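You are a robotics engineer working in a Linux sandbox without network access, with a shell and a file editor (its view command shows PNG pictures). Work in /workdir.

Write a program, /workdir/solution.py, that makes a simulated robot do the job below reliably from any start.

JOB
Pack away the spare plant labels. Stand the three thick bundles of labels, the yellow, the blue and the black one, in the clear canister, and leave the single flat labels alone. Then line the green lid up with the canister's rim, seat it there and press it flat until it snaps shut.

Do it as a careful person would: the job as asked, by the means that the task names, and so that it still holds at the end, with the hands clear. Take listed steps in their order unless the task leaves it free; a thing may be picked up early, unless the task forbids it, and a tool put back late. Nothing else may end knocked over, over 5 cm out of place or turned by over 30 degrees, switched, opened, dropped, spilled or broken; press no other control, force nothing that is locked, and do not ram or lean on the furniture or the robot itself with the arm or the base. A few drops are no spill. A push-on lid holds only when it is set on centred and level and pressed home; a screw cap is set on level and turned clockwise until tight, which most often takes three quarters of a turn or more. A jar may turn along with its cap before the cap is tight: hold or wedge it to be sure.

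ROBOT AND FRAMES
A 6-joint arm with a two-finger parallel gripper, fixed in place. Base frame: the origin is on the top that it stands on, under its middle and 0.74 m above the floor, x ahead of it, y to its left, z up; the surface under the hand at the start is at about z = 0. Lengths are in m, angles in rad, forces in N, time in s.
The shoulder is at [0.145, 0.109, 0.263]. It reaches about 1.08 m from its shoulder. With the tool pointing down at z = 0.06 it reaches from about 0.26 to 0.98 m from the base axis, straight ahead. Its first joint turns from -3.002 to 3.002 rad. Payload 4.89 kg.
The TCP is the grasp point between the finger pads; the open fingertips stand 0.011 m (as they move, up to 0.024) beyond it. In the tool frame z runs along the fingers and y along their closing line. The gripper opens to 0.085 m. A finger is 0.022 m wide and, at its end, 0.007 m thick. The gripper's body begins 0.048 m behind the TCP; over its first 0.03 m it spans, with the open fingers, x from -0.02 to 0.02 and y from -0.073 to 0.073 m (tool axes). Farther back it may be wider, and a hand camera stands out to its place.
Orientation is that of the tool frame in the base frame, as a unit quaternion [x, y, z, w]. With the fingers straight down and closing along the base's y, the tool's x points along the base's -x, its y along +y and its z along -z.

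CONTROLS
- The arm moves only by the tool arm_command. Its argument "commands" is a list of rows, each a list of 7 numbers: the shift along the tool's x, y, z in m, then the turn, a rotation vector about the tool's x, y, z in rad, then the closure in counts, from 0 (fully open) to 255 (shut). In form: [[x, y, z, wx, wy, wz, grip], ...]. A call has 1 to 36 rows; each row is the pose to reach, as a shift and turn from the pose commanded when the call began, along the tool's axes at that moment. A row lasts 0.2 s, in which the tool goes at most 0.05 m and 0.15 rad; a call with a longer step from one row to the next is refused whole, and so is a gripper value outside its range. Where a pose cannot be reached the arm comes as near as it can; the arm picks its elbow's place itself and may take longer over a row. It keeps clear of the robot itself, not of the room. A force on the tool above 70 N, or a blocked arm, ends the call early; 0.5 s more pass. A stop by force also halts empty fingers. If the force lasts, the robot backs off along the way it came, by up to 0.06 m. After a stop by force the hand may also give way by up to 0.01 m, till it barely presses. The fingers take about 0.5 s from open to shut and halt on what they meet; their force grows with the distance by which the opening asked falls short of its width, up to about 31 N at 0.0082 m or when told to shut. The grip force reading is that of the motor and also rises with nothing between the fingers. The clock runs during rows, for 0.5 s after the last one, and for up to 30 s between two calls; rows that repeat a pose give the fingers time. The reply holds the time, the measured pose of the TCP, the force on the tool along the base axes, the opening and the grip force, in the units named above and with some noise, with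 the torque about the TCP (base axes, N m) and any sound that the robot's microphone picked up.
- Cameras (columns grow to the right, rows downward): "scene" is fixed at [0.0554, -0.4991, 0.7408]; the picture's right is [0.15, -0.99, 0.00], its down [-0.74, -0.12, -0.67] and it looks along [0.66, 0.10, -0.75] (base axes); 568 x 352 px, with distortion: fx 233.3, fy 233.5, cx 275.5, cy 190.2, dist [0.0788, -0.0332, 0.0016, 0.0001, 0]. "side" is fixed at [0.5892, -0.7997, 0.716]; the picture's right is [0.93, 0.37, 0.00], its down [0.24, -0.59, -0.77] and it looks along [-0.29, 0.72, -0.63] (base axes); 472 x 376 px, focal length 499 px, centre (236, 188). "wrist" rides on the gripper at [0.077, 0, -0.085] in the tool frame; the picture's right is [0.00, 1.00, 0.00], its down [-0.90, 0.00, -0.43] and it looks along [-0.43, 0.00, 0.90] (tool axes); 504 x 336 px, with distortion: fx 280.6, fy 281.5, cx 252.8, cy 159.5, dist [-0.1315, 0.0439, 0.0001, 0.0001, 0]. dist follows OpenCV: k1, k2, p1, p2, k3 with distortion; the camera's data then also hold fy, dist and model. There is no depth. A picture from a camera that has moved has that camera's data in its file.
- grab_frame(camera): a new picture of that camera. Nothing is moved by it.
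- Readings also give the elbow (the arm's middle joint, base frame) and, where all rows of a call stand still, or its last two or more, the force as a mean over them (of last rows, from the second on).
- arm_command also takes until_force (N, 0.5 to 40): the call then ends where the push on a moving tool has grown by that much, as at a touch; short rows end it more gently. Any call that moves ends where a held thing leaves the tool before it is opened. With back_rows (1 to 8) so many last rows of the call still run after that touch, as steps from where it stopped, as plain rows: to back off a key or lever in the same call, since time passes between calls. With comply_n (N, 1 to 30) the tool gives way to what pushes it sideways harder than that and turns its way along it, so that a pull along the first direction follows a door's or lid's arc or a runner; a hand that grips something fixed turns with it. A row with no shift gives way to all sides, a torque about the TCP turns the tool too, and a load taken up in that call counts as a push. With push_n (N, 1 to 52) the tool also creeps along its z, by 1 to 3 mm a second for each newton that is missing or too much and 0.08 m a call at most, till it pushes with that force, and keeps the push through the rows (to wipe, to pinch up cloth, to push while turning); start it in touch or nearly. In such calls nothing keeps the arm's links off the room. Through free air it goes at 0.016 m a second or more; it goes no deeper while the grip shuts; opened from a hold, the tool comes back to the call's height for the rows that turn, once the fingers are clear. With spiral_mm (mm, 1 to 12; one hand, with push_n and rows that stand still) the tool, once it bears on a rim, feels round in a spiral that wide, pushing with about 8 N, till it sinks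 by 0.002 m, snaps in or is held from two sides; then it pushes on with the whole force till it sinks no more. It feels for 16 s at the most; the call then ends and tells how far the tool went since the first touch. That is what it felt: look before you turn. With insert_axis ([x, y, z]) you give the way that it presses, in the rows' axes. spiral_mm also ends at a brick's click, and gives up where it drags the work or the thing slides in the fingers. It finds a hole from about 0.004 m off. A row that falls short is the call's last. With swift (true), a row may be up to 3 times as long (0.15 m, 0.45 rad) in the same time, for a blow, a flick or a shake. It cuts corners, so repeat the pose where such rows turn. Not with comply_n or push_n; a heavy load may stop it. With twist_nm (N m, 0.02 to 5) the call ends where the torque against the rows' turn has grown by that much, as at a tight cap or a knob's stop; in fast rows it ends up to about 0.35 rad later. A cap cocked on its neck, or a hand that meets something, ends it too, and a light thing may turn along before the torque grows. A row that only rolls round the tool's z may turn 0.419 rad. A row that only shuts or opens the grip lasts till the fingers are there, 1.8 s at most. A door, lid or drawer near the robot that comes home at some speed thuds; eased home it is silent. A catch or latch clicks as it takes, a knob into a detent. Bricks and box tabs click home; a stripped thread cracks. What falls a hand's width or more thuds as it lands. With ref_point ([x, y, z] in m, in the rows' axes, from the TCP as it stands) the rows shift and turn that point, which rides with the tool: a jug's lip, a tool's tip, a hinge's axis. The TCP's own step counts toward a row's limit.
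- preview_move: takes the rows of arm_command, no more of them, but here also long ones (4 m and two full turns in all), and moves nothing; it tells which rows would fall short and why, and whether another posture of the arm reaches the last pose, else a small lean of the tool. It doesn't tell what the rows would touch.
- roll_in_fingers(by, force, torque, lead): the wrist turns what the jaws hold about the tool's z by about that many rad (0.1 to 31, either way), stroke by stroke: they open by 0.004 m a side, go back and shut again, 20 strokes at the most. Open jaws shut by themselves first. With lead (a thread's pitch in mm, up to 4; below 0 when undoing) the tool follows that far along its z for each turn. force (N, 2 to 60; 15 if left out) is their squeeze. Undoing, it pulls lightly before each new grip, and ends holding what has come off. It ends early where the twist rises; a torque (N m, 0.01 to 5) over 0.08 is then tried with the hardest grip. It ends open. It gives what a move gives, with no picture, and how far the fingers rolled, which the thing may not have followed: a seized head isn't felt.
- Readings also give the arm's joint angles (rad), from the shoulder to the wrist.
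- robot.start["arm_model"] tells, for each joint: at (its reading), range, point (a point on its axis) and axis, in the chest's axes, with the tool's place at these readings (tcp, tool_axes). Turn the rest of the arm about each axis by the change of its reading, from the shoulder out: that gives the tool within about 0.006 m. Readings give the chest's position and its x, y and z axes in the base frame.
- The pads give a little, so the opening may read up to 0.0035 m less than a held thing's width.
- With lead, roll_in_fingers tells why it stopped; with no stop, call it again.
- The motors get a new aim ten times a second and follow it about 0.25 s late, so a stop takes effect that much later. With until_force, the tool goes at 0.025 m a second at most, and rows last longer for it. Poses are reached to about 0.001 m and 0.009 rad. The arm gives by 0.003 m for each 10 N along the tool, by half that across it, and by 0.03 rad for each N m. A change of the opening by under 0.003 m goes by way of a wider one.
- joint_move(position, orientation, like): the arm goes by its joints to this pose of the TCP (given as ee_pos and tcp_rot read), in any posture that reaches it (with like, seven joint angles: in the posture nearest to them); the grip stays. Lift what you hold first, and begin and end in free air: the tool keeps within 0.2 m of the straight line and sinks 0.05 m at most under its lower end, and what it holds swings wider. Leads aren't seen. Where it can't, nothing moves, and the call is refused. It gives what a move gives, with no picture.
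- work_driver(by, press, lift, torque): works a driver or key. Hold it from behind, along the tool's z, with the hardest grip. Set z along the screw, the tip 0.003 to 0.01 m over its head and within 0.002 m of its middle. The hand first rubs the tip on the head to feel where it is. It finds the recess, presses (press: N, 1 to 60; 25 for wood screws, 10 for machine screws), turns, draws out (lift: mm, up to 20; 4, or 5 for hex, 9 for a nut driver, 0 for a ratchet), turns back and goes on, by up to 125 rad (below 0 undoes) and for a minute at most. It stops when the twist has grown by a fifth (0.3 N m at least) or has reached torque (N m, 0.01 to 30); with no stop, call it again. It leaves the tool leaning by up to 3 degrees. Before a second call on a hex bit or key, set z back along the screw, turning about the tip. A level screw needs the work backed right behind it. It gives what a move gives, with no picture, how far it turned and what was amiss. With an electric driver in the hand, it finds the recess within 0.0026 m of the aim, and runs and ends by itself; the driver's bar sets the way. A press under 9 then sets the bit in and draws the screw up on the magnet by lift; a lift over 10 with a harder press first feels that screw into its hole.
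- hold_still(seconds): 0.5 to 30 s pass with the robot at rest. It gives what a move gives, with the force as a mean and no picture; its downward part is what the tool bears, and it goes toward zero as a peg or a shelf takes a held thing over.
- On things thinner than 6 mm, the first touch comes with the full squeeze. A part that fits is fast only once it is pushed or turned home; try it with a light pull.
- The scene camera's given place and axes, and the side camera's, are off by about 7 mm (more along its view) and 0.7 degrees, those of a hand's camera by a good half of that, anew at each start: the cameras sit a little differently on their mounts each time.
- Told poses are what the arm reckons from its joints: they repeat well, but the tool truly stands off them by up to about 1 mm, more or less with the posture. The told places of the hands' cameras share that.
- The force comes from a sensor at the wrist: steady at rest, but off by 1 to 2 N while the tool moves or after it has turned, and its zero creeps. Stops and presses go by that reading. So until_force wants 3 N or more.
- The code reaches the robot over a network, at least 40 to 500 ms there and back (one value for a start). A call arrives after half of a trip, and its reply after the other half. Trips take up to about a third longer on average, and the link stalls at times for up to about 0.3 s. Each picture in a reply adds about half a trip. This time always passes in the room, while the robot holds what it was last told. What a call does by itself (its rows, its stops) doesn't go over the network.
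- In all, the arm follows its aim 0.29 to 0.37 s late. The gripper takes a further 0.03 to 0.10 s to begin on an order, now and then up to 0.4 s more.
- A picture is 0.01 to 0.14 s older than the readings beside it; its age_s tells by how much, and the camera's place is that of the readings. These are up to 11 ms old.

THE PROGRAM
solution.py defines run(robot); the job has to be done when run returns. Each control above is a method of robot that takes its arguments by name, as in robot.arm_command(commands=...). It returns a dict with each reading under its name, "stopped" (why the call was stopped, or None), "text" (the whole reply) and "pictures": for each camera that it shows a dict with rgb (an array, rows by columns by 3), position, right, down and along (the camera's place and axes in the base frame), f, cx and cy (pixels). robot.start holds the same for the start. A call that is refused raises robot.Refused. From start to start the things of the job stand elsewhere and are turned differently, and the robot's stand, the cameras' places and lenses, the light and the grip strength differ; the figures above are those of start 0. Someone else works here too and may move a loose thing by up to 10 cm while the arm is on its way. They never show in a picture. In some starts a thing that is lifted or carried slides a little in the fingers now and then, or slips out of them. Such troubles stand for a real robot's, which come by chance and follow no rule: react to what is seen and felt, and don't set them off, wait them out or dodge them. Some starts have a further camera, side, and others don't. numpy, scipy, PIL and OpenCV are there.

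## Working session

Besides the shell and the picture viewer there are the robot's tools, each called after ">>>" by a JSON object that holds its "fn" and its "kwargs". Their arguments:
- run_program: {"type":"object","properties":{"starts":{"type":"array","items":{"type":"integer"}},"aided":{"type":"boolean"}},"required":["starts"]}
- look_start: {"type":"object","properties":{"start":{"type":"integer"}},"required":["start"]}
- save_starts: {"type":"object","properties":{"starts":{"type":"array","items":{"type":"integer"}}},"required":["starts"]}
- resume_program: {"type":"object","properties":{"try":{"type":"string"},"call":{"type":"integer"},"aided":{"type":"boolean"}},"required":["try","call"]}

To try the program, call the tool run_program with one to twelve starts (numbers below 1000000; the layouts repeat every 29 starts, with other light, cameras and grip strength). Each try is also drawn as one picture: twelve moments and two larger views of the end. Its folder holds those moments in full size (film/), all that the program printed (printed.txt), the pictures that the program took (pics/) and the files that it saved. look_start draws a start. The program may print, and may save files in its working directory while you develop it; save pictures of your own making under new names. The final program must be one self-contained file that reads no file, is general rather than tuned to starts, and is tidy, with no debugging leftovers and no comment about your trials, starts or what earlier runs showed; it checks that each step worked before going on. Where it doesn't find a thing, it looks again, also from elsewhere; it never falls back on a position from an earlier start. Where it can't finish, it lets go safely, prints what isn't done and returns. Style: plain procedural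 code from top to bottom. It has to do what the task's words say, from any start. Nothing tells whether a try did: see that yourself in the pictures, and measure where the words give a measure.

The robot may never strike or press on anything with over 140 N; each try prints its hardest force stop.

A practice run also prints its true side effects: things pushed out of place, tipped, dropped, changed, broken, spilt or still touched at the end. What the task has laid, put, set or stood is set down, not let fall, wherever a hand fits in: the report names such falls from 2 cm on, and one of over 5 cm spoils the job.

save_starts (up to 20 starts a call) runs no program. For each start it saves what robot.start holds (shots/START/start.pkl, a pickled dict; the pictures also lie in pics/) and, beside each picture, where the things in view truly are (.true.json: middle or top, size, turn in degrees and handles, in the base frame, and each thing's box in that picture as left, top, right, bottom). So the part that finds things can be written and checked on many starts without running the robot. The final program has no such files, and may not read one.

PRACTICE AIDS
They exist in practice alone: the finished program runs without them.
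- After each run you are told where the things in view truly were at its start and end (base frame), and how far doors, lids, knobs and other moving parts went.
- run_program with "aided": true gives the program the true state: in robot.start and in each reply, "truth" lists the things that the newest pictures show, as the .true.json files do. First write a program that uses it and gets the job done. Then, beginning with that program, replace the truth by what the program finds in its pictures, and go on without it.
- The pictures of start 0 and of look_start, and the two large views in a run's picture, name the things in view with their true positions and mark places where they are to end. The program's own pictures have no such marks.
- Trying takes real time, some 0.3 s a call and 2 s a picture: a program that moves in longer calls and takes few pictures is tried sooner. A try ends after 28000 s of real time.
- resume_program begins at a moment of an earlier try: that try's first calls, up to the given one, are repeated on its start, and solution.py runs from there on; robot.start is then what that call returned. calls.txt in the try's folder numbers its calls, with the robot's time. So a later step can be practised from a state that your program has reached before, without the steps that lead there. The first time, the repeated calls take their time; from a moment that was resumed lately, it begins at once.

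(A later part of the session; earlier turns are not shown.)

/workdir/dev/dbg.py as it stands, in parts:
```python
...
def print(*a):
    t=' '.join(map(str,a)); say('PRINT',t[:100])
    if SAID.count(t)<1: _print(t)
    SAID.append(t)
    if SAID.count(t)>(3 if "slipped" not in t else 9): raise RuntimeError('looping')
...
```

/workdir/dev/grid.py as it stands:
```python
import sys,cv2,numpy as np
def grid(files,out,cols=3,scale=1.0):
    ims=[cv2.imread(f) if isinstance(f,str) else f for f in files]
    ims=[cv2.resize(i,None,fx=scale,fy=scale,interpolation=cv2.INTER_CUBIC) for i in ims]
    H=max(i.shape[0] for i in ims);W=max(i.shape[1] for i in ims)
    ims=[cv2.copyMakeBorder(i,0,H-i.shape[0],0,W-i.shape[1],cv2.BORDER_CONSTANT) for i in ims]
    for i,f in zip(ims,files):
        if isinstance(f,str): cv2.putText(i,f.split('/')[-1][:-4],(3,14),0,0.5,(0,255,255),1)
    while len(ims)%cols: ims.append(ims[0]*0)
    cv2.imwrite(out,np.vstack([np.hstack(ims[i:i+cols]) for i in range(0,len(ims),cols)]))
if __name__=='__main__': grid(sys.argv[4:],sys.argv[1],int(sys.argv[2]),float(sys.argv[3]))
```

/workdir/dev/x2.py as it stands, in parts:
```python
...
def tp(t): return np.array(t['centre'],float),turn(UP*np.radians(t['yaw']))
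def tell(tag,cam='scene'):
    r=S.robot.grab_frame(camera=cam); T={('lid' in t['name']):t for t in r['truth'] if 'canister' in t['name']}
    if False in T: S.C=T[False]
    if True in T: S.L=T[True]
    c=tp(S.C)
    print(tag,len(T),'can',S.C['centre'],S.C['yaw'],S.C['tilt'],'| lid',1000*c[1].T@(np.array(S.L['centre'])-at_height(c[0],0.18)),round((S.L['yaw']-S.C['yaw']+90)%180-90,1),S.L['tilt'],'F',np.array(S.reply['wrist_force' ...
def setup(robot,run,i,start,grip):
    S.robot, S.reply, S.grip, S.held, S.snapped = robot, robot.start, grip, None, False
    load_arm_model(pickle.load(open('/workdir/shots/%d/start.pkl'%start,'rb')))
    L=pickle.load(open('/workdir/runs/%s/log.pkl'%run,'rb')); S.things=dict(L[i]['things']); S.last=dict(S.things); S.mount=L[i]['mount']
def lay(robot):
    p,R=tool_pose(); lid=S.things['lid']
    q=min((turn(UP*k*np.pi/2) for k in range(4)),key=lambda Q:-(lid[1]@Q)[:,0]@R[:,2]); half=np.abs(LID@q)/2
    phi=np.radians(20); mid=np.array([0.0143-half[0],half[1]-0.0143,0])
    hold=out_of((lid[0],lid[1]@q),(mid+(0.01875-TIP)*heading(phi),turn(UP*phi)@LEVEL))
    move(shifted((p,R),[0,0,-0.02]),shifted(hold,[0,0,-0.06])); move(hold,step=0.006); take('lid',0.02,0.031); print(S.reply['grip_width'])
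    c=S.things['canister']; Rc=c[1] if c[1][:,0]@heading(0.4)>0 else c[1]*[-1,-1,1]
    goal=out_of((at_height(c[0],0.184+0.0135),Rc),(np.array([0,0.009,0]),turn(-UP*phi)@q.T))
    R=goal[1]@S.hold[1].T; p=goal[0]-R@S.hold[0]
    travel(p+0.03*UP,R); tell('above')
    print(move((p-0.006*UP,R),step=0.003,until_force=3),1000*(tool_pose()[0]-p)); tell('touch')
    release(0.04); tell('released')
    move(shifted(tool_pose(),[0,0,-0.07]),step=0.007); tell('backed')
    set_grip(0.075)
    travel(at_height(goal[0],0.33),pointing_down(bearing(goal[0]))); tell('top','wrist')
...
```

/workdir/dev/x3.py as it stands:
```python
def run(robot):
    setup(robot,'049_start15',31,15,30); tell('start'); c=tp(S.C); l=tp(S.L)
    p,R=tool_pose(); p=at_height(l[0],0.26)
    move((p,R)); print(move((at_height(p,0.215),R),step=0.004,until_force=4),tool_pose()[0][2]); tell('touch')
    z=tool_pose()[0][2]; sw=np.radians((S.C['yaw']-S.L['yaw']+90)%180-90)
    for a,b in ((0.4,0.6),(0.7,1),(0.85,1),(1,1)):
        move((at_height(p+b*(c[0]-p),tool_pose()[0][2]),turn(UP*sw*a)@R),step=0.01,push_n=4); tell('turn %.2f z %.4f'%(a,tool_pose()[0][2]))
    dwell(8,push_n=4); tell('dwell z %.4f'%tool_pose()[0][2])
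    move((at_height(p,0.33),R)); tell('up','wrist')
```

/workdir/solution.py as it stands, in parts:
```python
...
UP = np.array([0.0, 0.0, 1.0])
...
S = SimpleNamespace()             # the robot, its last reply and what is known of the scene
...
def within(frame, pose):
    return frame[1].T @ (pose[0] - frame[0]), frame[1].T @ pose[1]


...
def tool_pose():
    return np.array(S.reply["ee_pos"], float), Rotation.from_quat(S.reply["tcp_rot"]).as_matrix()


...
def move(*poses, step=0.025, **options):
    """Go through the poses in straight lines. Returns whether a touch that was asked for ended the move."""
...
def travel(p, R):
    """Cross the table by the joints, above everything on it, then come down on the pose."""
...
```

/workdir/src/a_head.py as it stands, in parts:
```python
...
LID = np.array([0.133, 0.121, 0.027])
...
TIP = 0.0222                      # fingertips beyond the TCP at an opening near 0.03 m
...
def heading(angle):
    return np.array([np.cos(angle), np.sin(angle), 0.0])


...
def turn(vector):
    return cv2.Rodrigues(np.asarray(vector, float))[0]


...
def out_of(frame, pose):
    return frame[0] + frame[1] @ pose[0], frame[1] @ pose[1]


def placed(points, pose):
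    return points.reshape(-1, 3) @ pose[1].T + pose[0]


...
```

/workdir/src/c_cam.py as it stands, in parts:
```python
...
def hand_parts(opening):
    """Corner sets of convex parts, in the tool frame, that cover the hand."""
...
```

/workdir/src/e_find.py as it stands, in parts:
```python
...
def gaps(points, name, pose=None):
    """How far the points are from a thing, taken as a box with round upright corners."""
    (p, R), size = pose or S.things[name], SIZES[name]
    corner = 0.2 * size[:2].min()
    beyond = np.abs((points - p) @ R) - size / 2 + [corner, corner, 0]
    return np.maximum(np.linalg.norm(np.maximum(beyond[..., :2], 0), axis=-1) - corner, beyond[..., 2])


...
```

View /workdir/runs/059_start15/film.png

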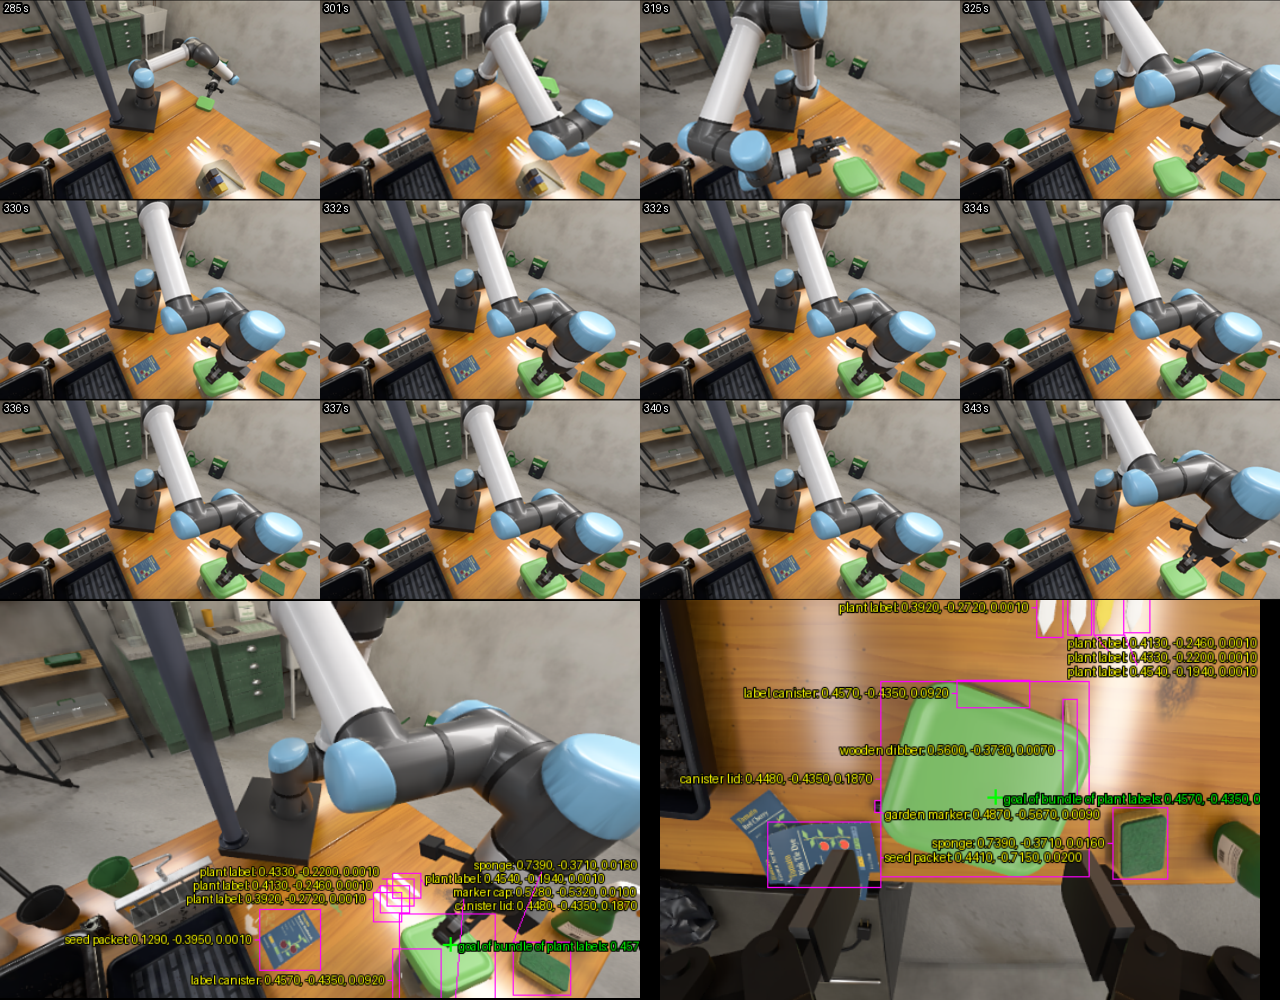

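```bash
cd /workdir; ls runs/059_start15 runs/059_start15/pics runs/058_start15/pics; cat runs/058_start15/calls.txt | tail -23; head -c 1500 runs/059_start15/printed.txt
```

```text
runs/058_start15/pics:
180_wrist.json
180_wrist.png
190_scene.json
190_scene.png
192_scene.json
192_scene.png
194_scene.json
194_scene.png
196_scene.json
196_scene.png
202_wrist.json
202_wrist.png

runs/059_start15:
calls.txt
film
film.png
pics
printed.txt
solution.py

runs/059_start15/pics:
204_wrist.json
204_wrist.png
205_scene.json
205_scene.png
208_scene.json
208_scene.png
210_scene.json
210_scene.png
212_scene.json
212_scene.png
214_scene.json
214_scene.png
216_scene.json
216_scene.png
218_scene.json
218_scene.png
220_wrist.json
220_wrist.png
147 285.4 s arm_command
148 285.6 s grab_frame
149 287.8 s arm_command
150 290.9 s arm_command
151 292.7 s arm_command
152 296.4 s arm_command
153 298.2 s joint_move
154 300.0 s joint_move
155 301.9 s joint_move
156 303.9 s arm_command
157 304.2 s grab_frame
158 307.6 s arm_command
159 307.9 s grab_frame
160 309.9 s arm_command
161 310.1 s grab_frame
162 313.5 s arm_command
163 313.7 s grab_frame
164 315.7 s arm_command
165 318.0 s arm_command
166 319.7 s joint_move
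167 321.5 s joint_move
168 323.1 s arm_command
169 323.4 s grab_frame
start 2 can [0.451, -0.435, 0.092] 26.0 0 | lid [-27.4  14.5   6. ] -2.0 11 F [ 2.4  1.2 -1.2] None
True 0.2198
touch 2 can [0.451, -0.435, 0.092] 26.0 0 | lid [-27.4  14.5   6. ] -2.0 11 F [0.1 0.  0.9] None
turn 0.40 z 0.2198 2 can [0.451, -0.435, 0.092] 26.0 0 | lid [-12.6   6.1   7. ] -1.0 10 F [-1.9  0.9  2.6] None
turn 0.70 z 0.2206 2 can [0.456, -0.435, 0.092] 27.0 0 | lid [-7.6  2.7  7. ] 0.0 10 F [-2.2 -0.9  3.1] None
turn 0.85 z 0.2205 2 can [0.456, -0.435, 0.092] 27.0 0 | lid [-7.6  2.7  7. ] 0.0 10 F [-1.  -1.3  3.9] None
turn 1.00 z 0.2205 2 can [0.456, -0.435, 0.092] 27.0 0 | lid [-7.1  3.6  7. ] 0.0 10 F [-1.7 -1.   4. ] None
dwell z 0.2205 2 can [0.457, -0.435, 0.092] 27.0 0 | lid [-8.   4.1  7. ] 0.0 10 F [-1.4 -0.7  3.9] None
up 2 can [0.457, -0.435, 0.092] 27.0 0 | lid [-8.   4.1  7. ] 0.0 10 F [-0.2  0.2 -0.6] None
```

```bash
cd /workdir; python3 - <<'E'
s=open('dev/x2.py').read()
s=s.replace("""    travel(p+0.03*UP,R); tell('above')
""","""    travel(p+0.03*UP,R); tell('above')
    l=tp(S.L); l=(l[0],l[1] if l[1][:,0]@goal[1][:,0]>0 else l[1]*[-1,-1,1]); S.hold=within(tool_pose(),l)
    R=goal[1]@S.hold[1].T; p=goal[0]-R@S.hold[0]; move((p+0.02*UP,R)); tell('above')
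""")
s=s[:s.index('def run(')]
open('dev/x2.py','w').write(s)
s=open('dev/x3.py').read()
s=s.replace("setup(robot,'049_start15',31,15,30); tell('start');","setup(robot,'049_start15',31,15,141); lay(robot);")
open('dev/x3.py','w').write(s)
E
cat src/*.py dev/x2.py dev/x3.py > solution.py
```

```text
(no output)
```

>>> {"fn": "resume_program", "kwargs": {"try": "runs/049_start15", "call": 148, "aided": true}}

```text
start 15: the program ran to its end; ended at 342 s after 38 calls; force stops 0; side effects: none; picture: runs/060_start15/film.png
truly, at the start (base frame, m): bundle of plant labels middle [0.455, -0.091, 0.069], turned 151.0 degrees; label canister middle [0.45, -0.435, 0.092], turned 26.0 degrees; bundle of plant labels middle [0.31, -0.267, 0.069], turned -28.0 degrees; bundle of plant labels middle [0.571, -0.221, 0.069], turned -10.0 degrees
truly, at the end (base frame, m): bundle of plant labels middle [0.464, -0.459, 0.073], turned 116.0 degrees; label canister middle [0.451, -0.435, 0.092], turned 26.0 degrees; bundle of plant labels middle [0.439, -0.408, 0.073], turned -65.0 degrees; bundle of plant labels middle [0.452, -0.434, 0.073], turned -64.0 degrees; canister lid middle [0.452, -0.432, 0.198], turned -166.0 degrees; marker cap middle [0.528, -0.532, 0.01], turned 131.0 degrees; wooden dibber middle [0.56, -0.373, 0.007], turned -141.0 degrees; plant label middle [0.392, -0.272, 0.001], turned 133.0 degrees; plant label middle [0.413, -0.246, 0.001], turned 140.0 degrees; plant label middle [0.433, -0.22, 0.001], turned 133.0 degrees; plant label middle [0.454, -0.194, 0.001], turned 138.0 degrees; seed packet middle [0.441, -0.715, 0.02], turned 140.0 degrees; sponge middle [0.739, -0.371, 0.016]
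0.0274
above 2 can [0.451, -0.435, 0.092] 25.0 0 | lid [ 2.5  5.4 45. ] -21.0 2 F [-4.8  2.5 -3.7] None
above 2 can [0.451, -0.435, 0.092] 25.0 0 | lid [ 2.  9. 38.] -21.0 2 F [-4.7  2.5 -4. ] None
True [0.2 0.2 1.2]
touch 2 can [0.451, -0.435, 0.092] 25.0 0 | lid [ 2.  9. 19.] -21.0 1 F [ 0.   0.1 -0.7] None
released 2 can [0.451, -0.435, 0.092] 25.0 0 | lid [ 2.  9. 18.] -20.0 0 F [-0.2  0.1 -0.3] None
backed 2 can [0.451, -0.435, 0.092] 25.0 0 | lid [ 2.  9. 18.] -20.0 0 F [0.2 0.  0.1] None
top 2 can [0.451, -0.435, 0.092] 25.0 0 | lid [ 2.  9. 18.] -20.0 0 F [ 2.2  1.4 -0.9] None
True 0.2264
touch 2 can [0.451, -0.435, 0.092] 25.0 0 | lid [ 2.  9. 18.] -20.0 0 F [-0.4  0.3  1.3] None
turn 0.40 z 0.2260 2 can [0.451, -0.435, 0.092] 25.0 0 | lid [ 1.6  5.9 18. ] -17.0 0 F [-0.8  0.4  5.2] None
turn 0.70 z 0.2260 2 can [0.451, -0.435, 0.092] 26.0 0 | lid [ 0.4  3.1 18. ] -15.0 0 F [-0.7 -0.3  5.1] None
turn 0.85 z 0.2260 2 can [0.451, -0.435, 0.092] 26.0 0 | lid [ 1.3  2.7 18. ] -13.0 0 F [-1.1 -0.8  3.1] None
turn 1.00 z 0.2261 2 can [0.451, -0.435, 0.092] 26.0 0 | lid [ 2.2  2.3 18. ] -12.0 0 F [-1.3 -0.8  4. ] None
dwell z 0.2261 2 can [0.451, -0.435, 0.092] 26.0 0 | lid [ 2.2  2.3 18. ] -12.0 0 F [-0.9 -0.8  3.9] None
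up 2 can [0.451, -0.435, 0.092] 26.0 0 | lid [ 2.2  2.3 18. ] -12.0 0 F [-0.7  0.  -0.6] None
```

```bash
cd /workdir; sed -i 's/set_grip(0.075)/set_grip(FULL_OPENING)/' dev/x2.py; sed -i 's/push_n=4/push_n=9/g; s/((0.4,0.6),(0.7,1),(0.85,1),(1,1))/((0.4,0.6),(0.7,1),(0.85,1),(1,1),(1.2,1),(1.5,1))/; s/at_height(p,0.215)/at_height(p,0.21)/' dev/x3.py; cat src/*.py dev/x2.py dev/x3.py > solution.py
```

```text
(no output)
```

>>> {"fn": "resume_program", "kwargs": {"try": "runs/049_start15", "call": 148, "aided": true}}

```text
start 15: the program ran to its end; ended at 347 s after 42 calls; force stops 0; side effects: none; picture: runs/061_start15/film.png
truly, at the start (base frame, m): bundle of plant labels middle [0.455, -0.091, 0.069], turned 151.0 degrees; label canister middle [0.45, -0.435, 0.092], turned 26.0 degrees; bundle of plant labels middle [0.31, -0.267, 0.069], turned -28.0 degrees; bundle of plant labels middle [0.571, -0.221, 0.069], turned -10.0 degrees
truly, at the end (base frame, m): bundle of plant labels middle [0.464, -0.459, 0.073], turned 116.0 degrees; label canister middle [0.451, -0.435, 0.092], turned 26.0 degrees; bundle of plant labels middle [0.439, -0.408, 0.073], turned -65.0 degrees; bundle of plant labels middle [0.452, -0.434, 0.073], turned -64.0 degrees; canister lid middle [0.451, -0.435, 0.18], turned -155.0 degrees; marker cap middle [0.528, -0.532, 0.01], turned 131.0 degrees; wooden dibber middle [0.56, -0.373, 0.007], turned -141.0 degrees; plant label middle [0.392, -0.272, 0.001], turned 133.0 degrees; plant label middle [0.413, -0.246, 0.001], turned 140.0 degrees; plant label middle [0.433, -0.22, 0.001], turned 133.0 degrees; plant label middle [0.454, -0.194, 0.001], turned 138.0 degrees; seed packet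 middle [0.441, -0.715, 0.02], turned 140.0 degrees; sponge middle [0.739, -0.371, 0.016]
0.0274
above 2 can [0.451, -0.435, 0.092] 25.0 0 | lid [-1.   2.7 45. ] -23.0 1 F [-5.   2.6 -4.1] None
above 2 can [0.451, -0.435, 0.092] 25.0 0 | lid [ 0.2  7.6 38. ] -21.0 1 F [-4.5  2.3 -3.8] None
True [-0.1  0.  -0.5]
touch 2 can [0.451, -0.435, 0.092] 25.0 0 | lid [ 1.6  8.1 18. ] -21.0 0 F [-0.2  0.3  0.1] None
released 2 can [0.451, -0.435, 0.092] 25.0 0 | lid [ 1.6  8.1 18. ] -21.0 0 F [-0.3  0.4  0.2] None
backed 2 can [0.451, -0.435, 0.092] 25.0 0 | lid [ 1.6  8.1 18. ] -21.0 0 F [ 0.2  0.4 -0.2] None
top 2 can [0.451, -0.435, 0.092] 25.0 0 | lid [ 1.6  8.1 18. ] -21.0 0 F [ 2.   1.6 -0.7] None
True 0.2225
touch 2 can [0.451, -0.435, 0.092] 25.0 0 | lid [ 1.6  8.1 18. ] -21.0 0 F [-0.1 -0.2  0.9] None
turn 0.40 z 0.2222 2 can [0.451, -0.435, 0.092] 26.0 0 | lid [-0.   4.5 17. ] -15.0 0 F [0.3 1.5 9.8] None
turn 0.70 z 0.2222 2 can [0.451, -0.435, 0.092] 26.0 0 | lid [-0.5  1.3 17. ] -9.0 0 F [-0.5  0.5  8.8] None
turn 0.85 z 0.2222 2 can [0.451, -0.435, 0.092] 26.0 0 | lid [-0.5  1.3 17. ] -6.0 0 F [ 0.8 -0.1  9.1] None
turn 1.00 z 0.2182 2 can [0.451, -0.435, 0.092] 26.0 0 | lid [0. 0. 0.] 0.0 0 F [ 0.7 -0.2  0.7] None
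turn 1.20 z 0.2116 2 can [0.451, -0.435, 0.092] 26.0 0 | lid [0. 0. 0.] 0.0 0 F [ 0.5 -0.9  0.8] None
turn 1.50 z 0.2046 2 can [0.451, -0.435, 0.092] 26.0 0 | lid [0. 0. 0.] 0.0 0 F [0.4 0.2 4.7] None
dwell z 0.2045 2 can [0.451, -0.435, 0.092] 26.0 0 | lid [0. 0. 0.] 0.0 0 F [-0.5  1.3  8.4] None
up 2 can [0.451, -0.435, 0.092] 26.0 0 | lid [0. 0. 0.] -1.0 0 F [ 0.6  0.3 -0.8] snap
```

```bash
cd /workdir; cp -r src src_v1; grep -h "PRINT" runs/04[0-9]_*/trace.txt | sed 's/^[0-9-]* [0-9]*s //' | sort | uniq -c | sort -rn | head -30; grep -l "not where it was" runs/0[34]*/trace.txt | tr '\n' ' '; cat > dev/t30.py <<'E'
exec(open('/workdir/dev/h.py').read())
LEVEL = np.array([[0.0, 0.0, 1.0], [1.0, 0.0, 0.0], [0.0, 1.0, 0.0]])
def hold(lid,k,phi):
    half=np.roll(LID[:2],k)/2; R=lid[1]@turn(UP*k*np.pi/2)
    return out_of((lid[0],R),(np.array([0.0143-half[0],half[1]-0.0143,0])+(0.01875-TIP)*heading(phi),turn(UP*phi)@LEVEL))
can=(np.array([0,0,0.092]),np.eye(3))
cloud=np.vstack([(part[:, None] * share + part * (1 - share)).reshape(-1, 3) for part in hand_parts(0.04) for share in (0.2, 0.4)])
for phi in (20,30):
  for k in (0,1):
    out=[]
    for th in range(-70,71,10):
        best=(99,0)
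        for d in range(0,100,15):
          for o in np.arange(0,0.03,0.001):
            R=turn(UP*np.radians(th)); h=hold((np.array([0,0,0.1975]),R),k,np.radians(phi)); v=turn(UP*np.radians(d+60))@h[1][:,2]
            if gaps(placed(cloud,(h[0]+o*v,h[1])),'canister',can).min()>0.004: best=min(best,(int(o*1000),d+60)); break
        out.append('%d:%d/%d'%(th,*best))
    print(phi,k,' '.join(out))
E
python3 dev/t30.py
```

```text
     12 PRINT the lid is not to be seen
      7 PRINT Done: the three bundles stand in the canister, and its lid has snapped shut.
      5 PRINT the yellow bundle slipped out; trying again
      5 PRINT the lid slipped out
      4 PRINT there is no room to take the black bundle; trying again
      4 PRINT the blue bundle is not where it was; trying again
      4 PRINT the black bundle slipped out
      4 PRINT a move was refused: it found no way there; nothing moved
      3 PRINT the arm fell short of a pose; trying again
      3 PRINT e 1413, in run
      2 PRINT the yellow bundle slipped out
      2 PRINT the blue bundle slipped out; trying again
      2 PRINT ^^^^^^^^^^^^^^^
      1 PRINT the yellow bundle is not where it was; trying again
      1 PRINT the lid did not follow the fingers
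      1 PRINT the jaws did not close on the right thing
      1 PRINT the held thing left the tool; the commanded pose is now the measured one
      1 PRINT the blue bundle slipped out
      1 PRINT stopped in row 4: the arm was blocked; the commanded pose is now the measured one
      1 PRINT stopped in row 4: the arm was blocked (hand on something outside); the commanded pose is now the mea
      1 PRINT stopped in row 2: the arm was blocked; the commanded pose is now the measured one
      1 PRINT ollow(path(poses, step), **options)
runs/035_start1/trace.txt runs/039_start14/trace.txt runs/039_start9/trace.txt runs/042_start6/trace.txt runs/043_start9/trace.txt 20 0 -70:17/135 -60:12/135 -50:9/120 -40:8/105 -30:8/105 -20:11/105 -10:16/90 0:22/75 10:25/90 20:23/135 30:18/135 40:15/120 50:14/105 60:14/105 70:16/90
20 1 -70:24/90 -60:21/120 -50:16/120 -40:13/105 -30:12/90 -20:14/105 -10:18/90 0:22/75 10:24/90 20:20/135 30:15/120 40:10/120 50:7/105 60:6/90 70:9/75
30 0 -70:16/120 -60:11/105 -50:7/105 -40:6/75 -30:8/75 -20:14/90 -10:17/90 0:21/75 10:23/90 20:22/120 30:17/105 40:13/105 50:12/90 60:14/75 70:17/90
30 1 -70:21/90 -60:19/105 -50:14/105 -40:11/90 -30:12/75 -20:17/75 -10:19/90 0:21/75 10:21/90 20:19/120 30:13/105 40:8/105 50:5/75 60:6/60 70:12/75
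```

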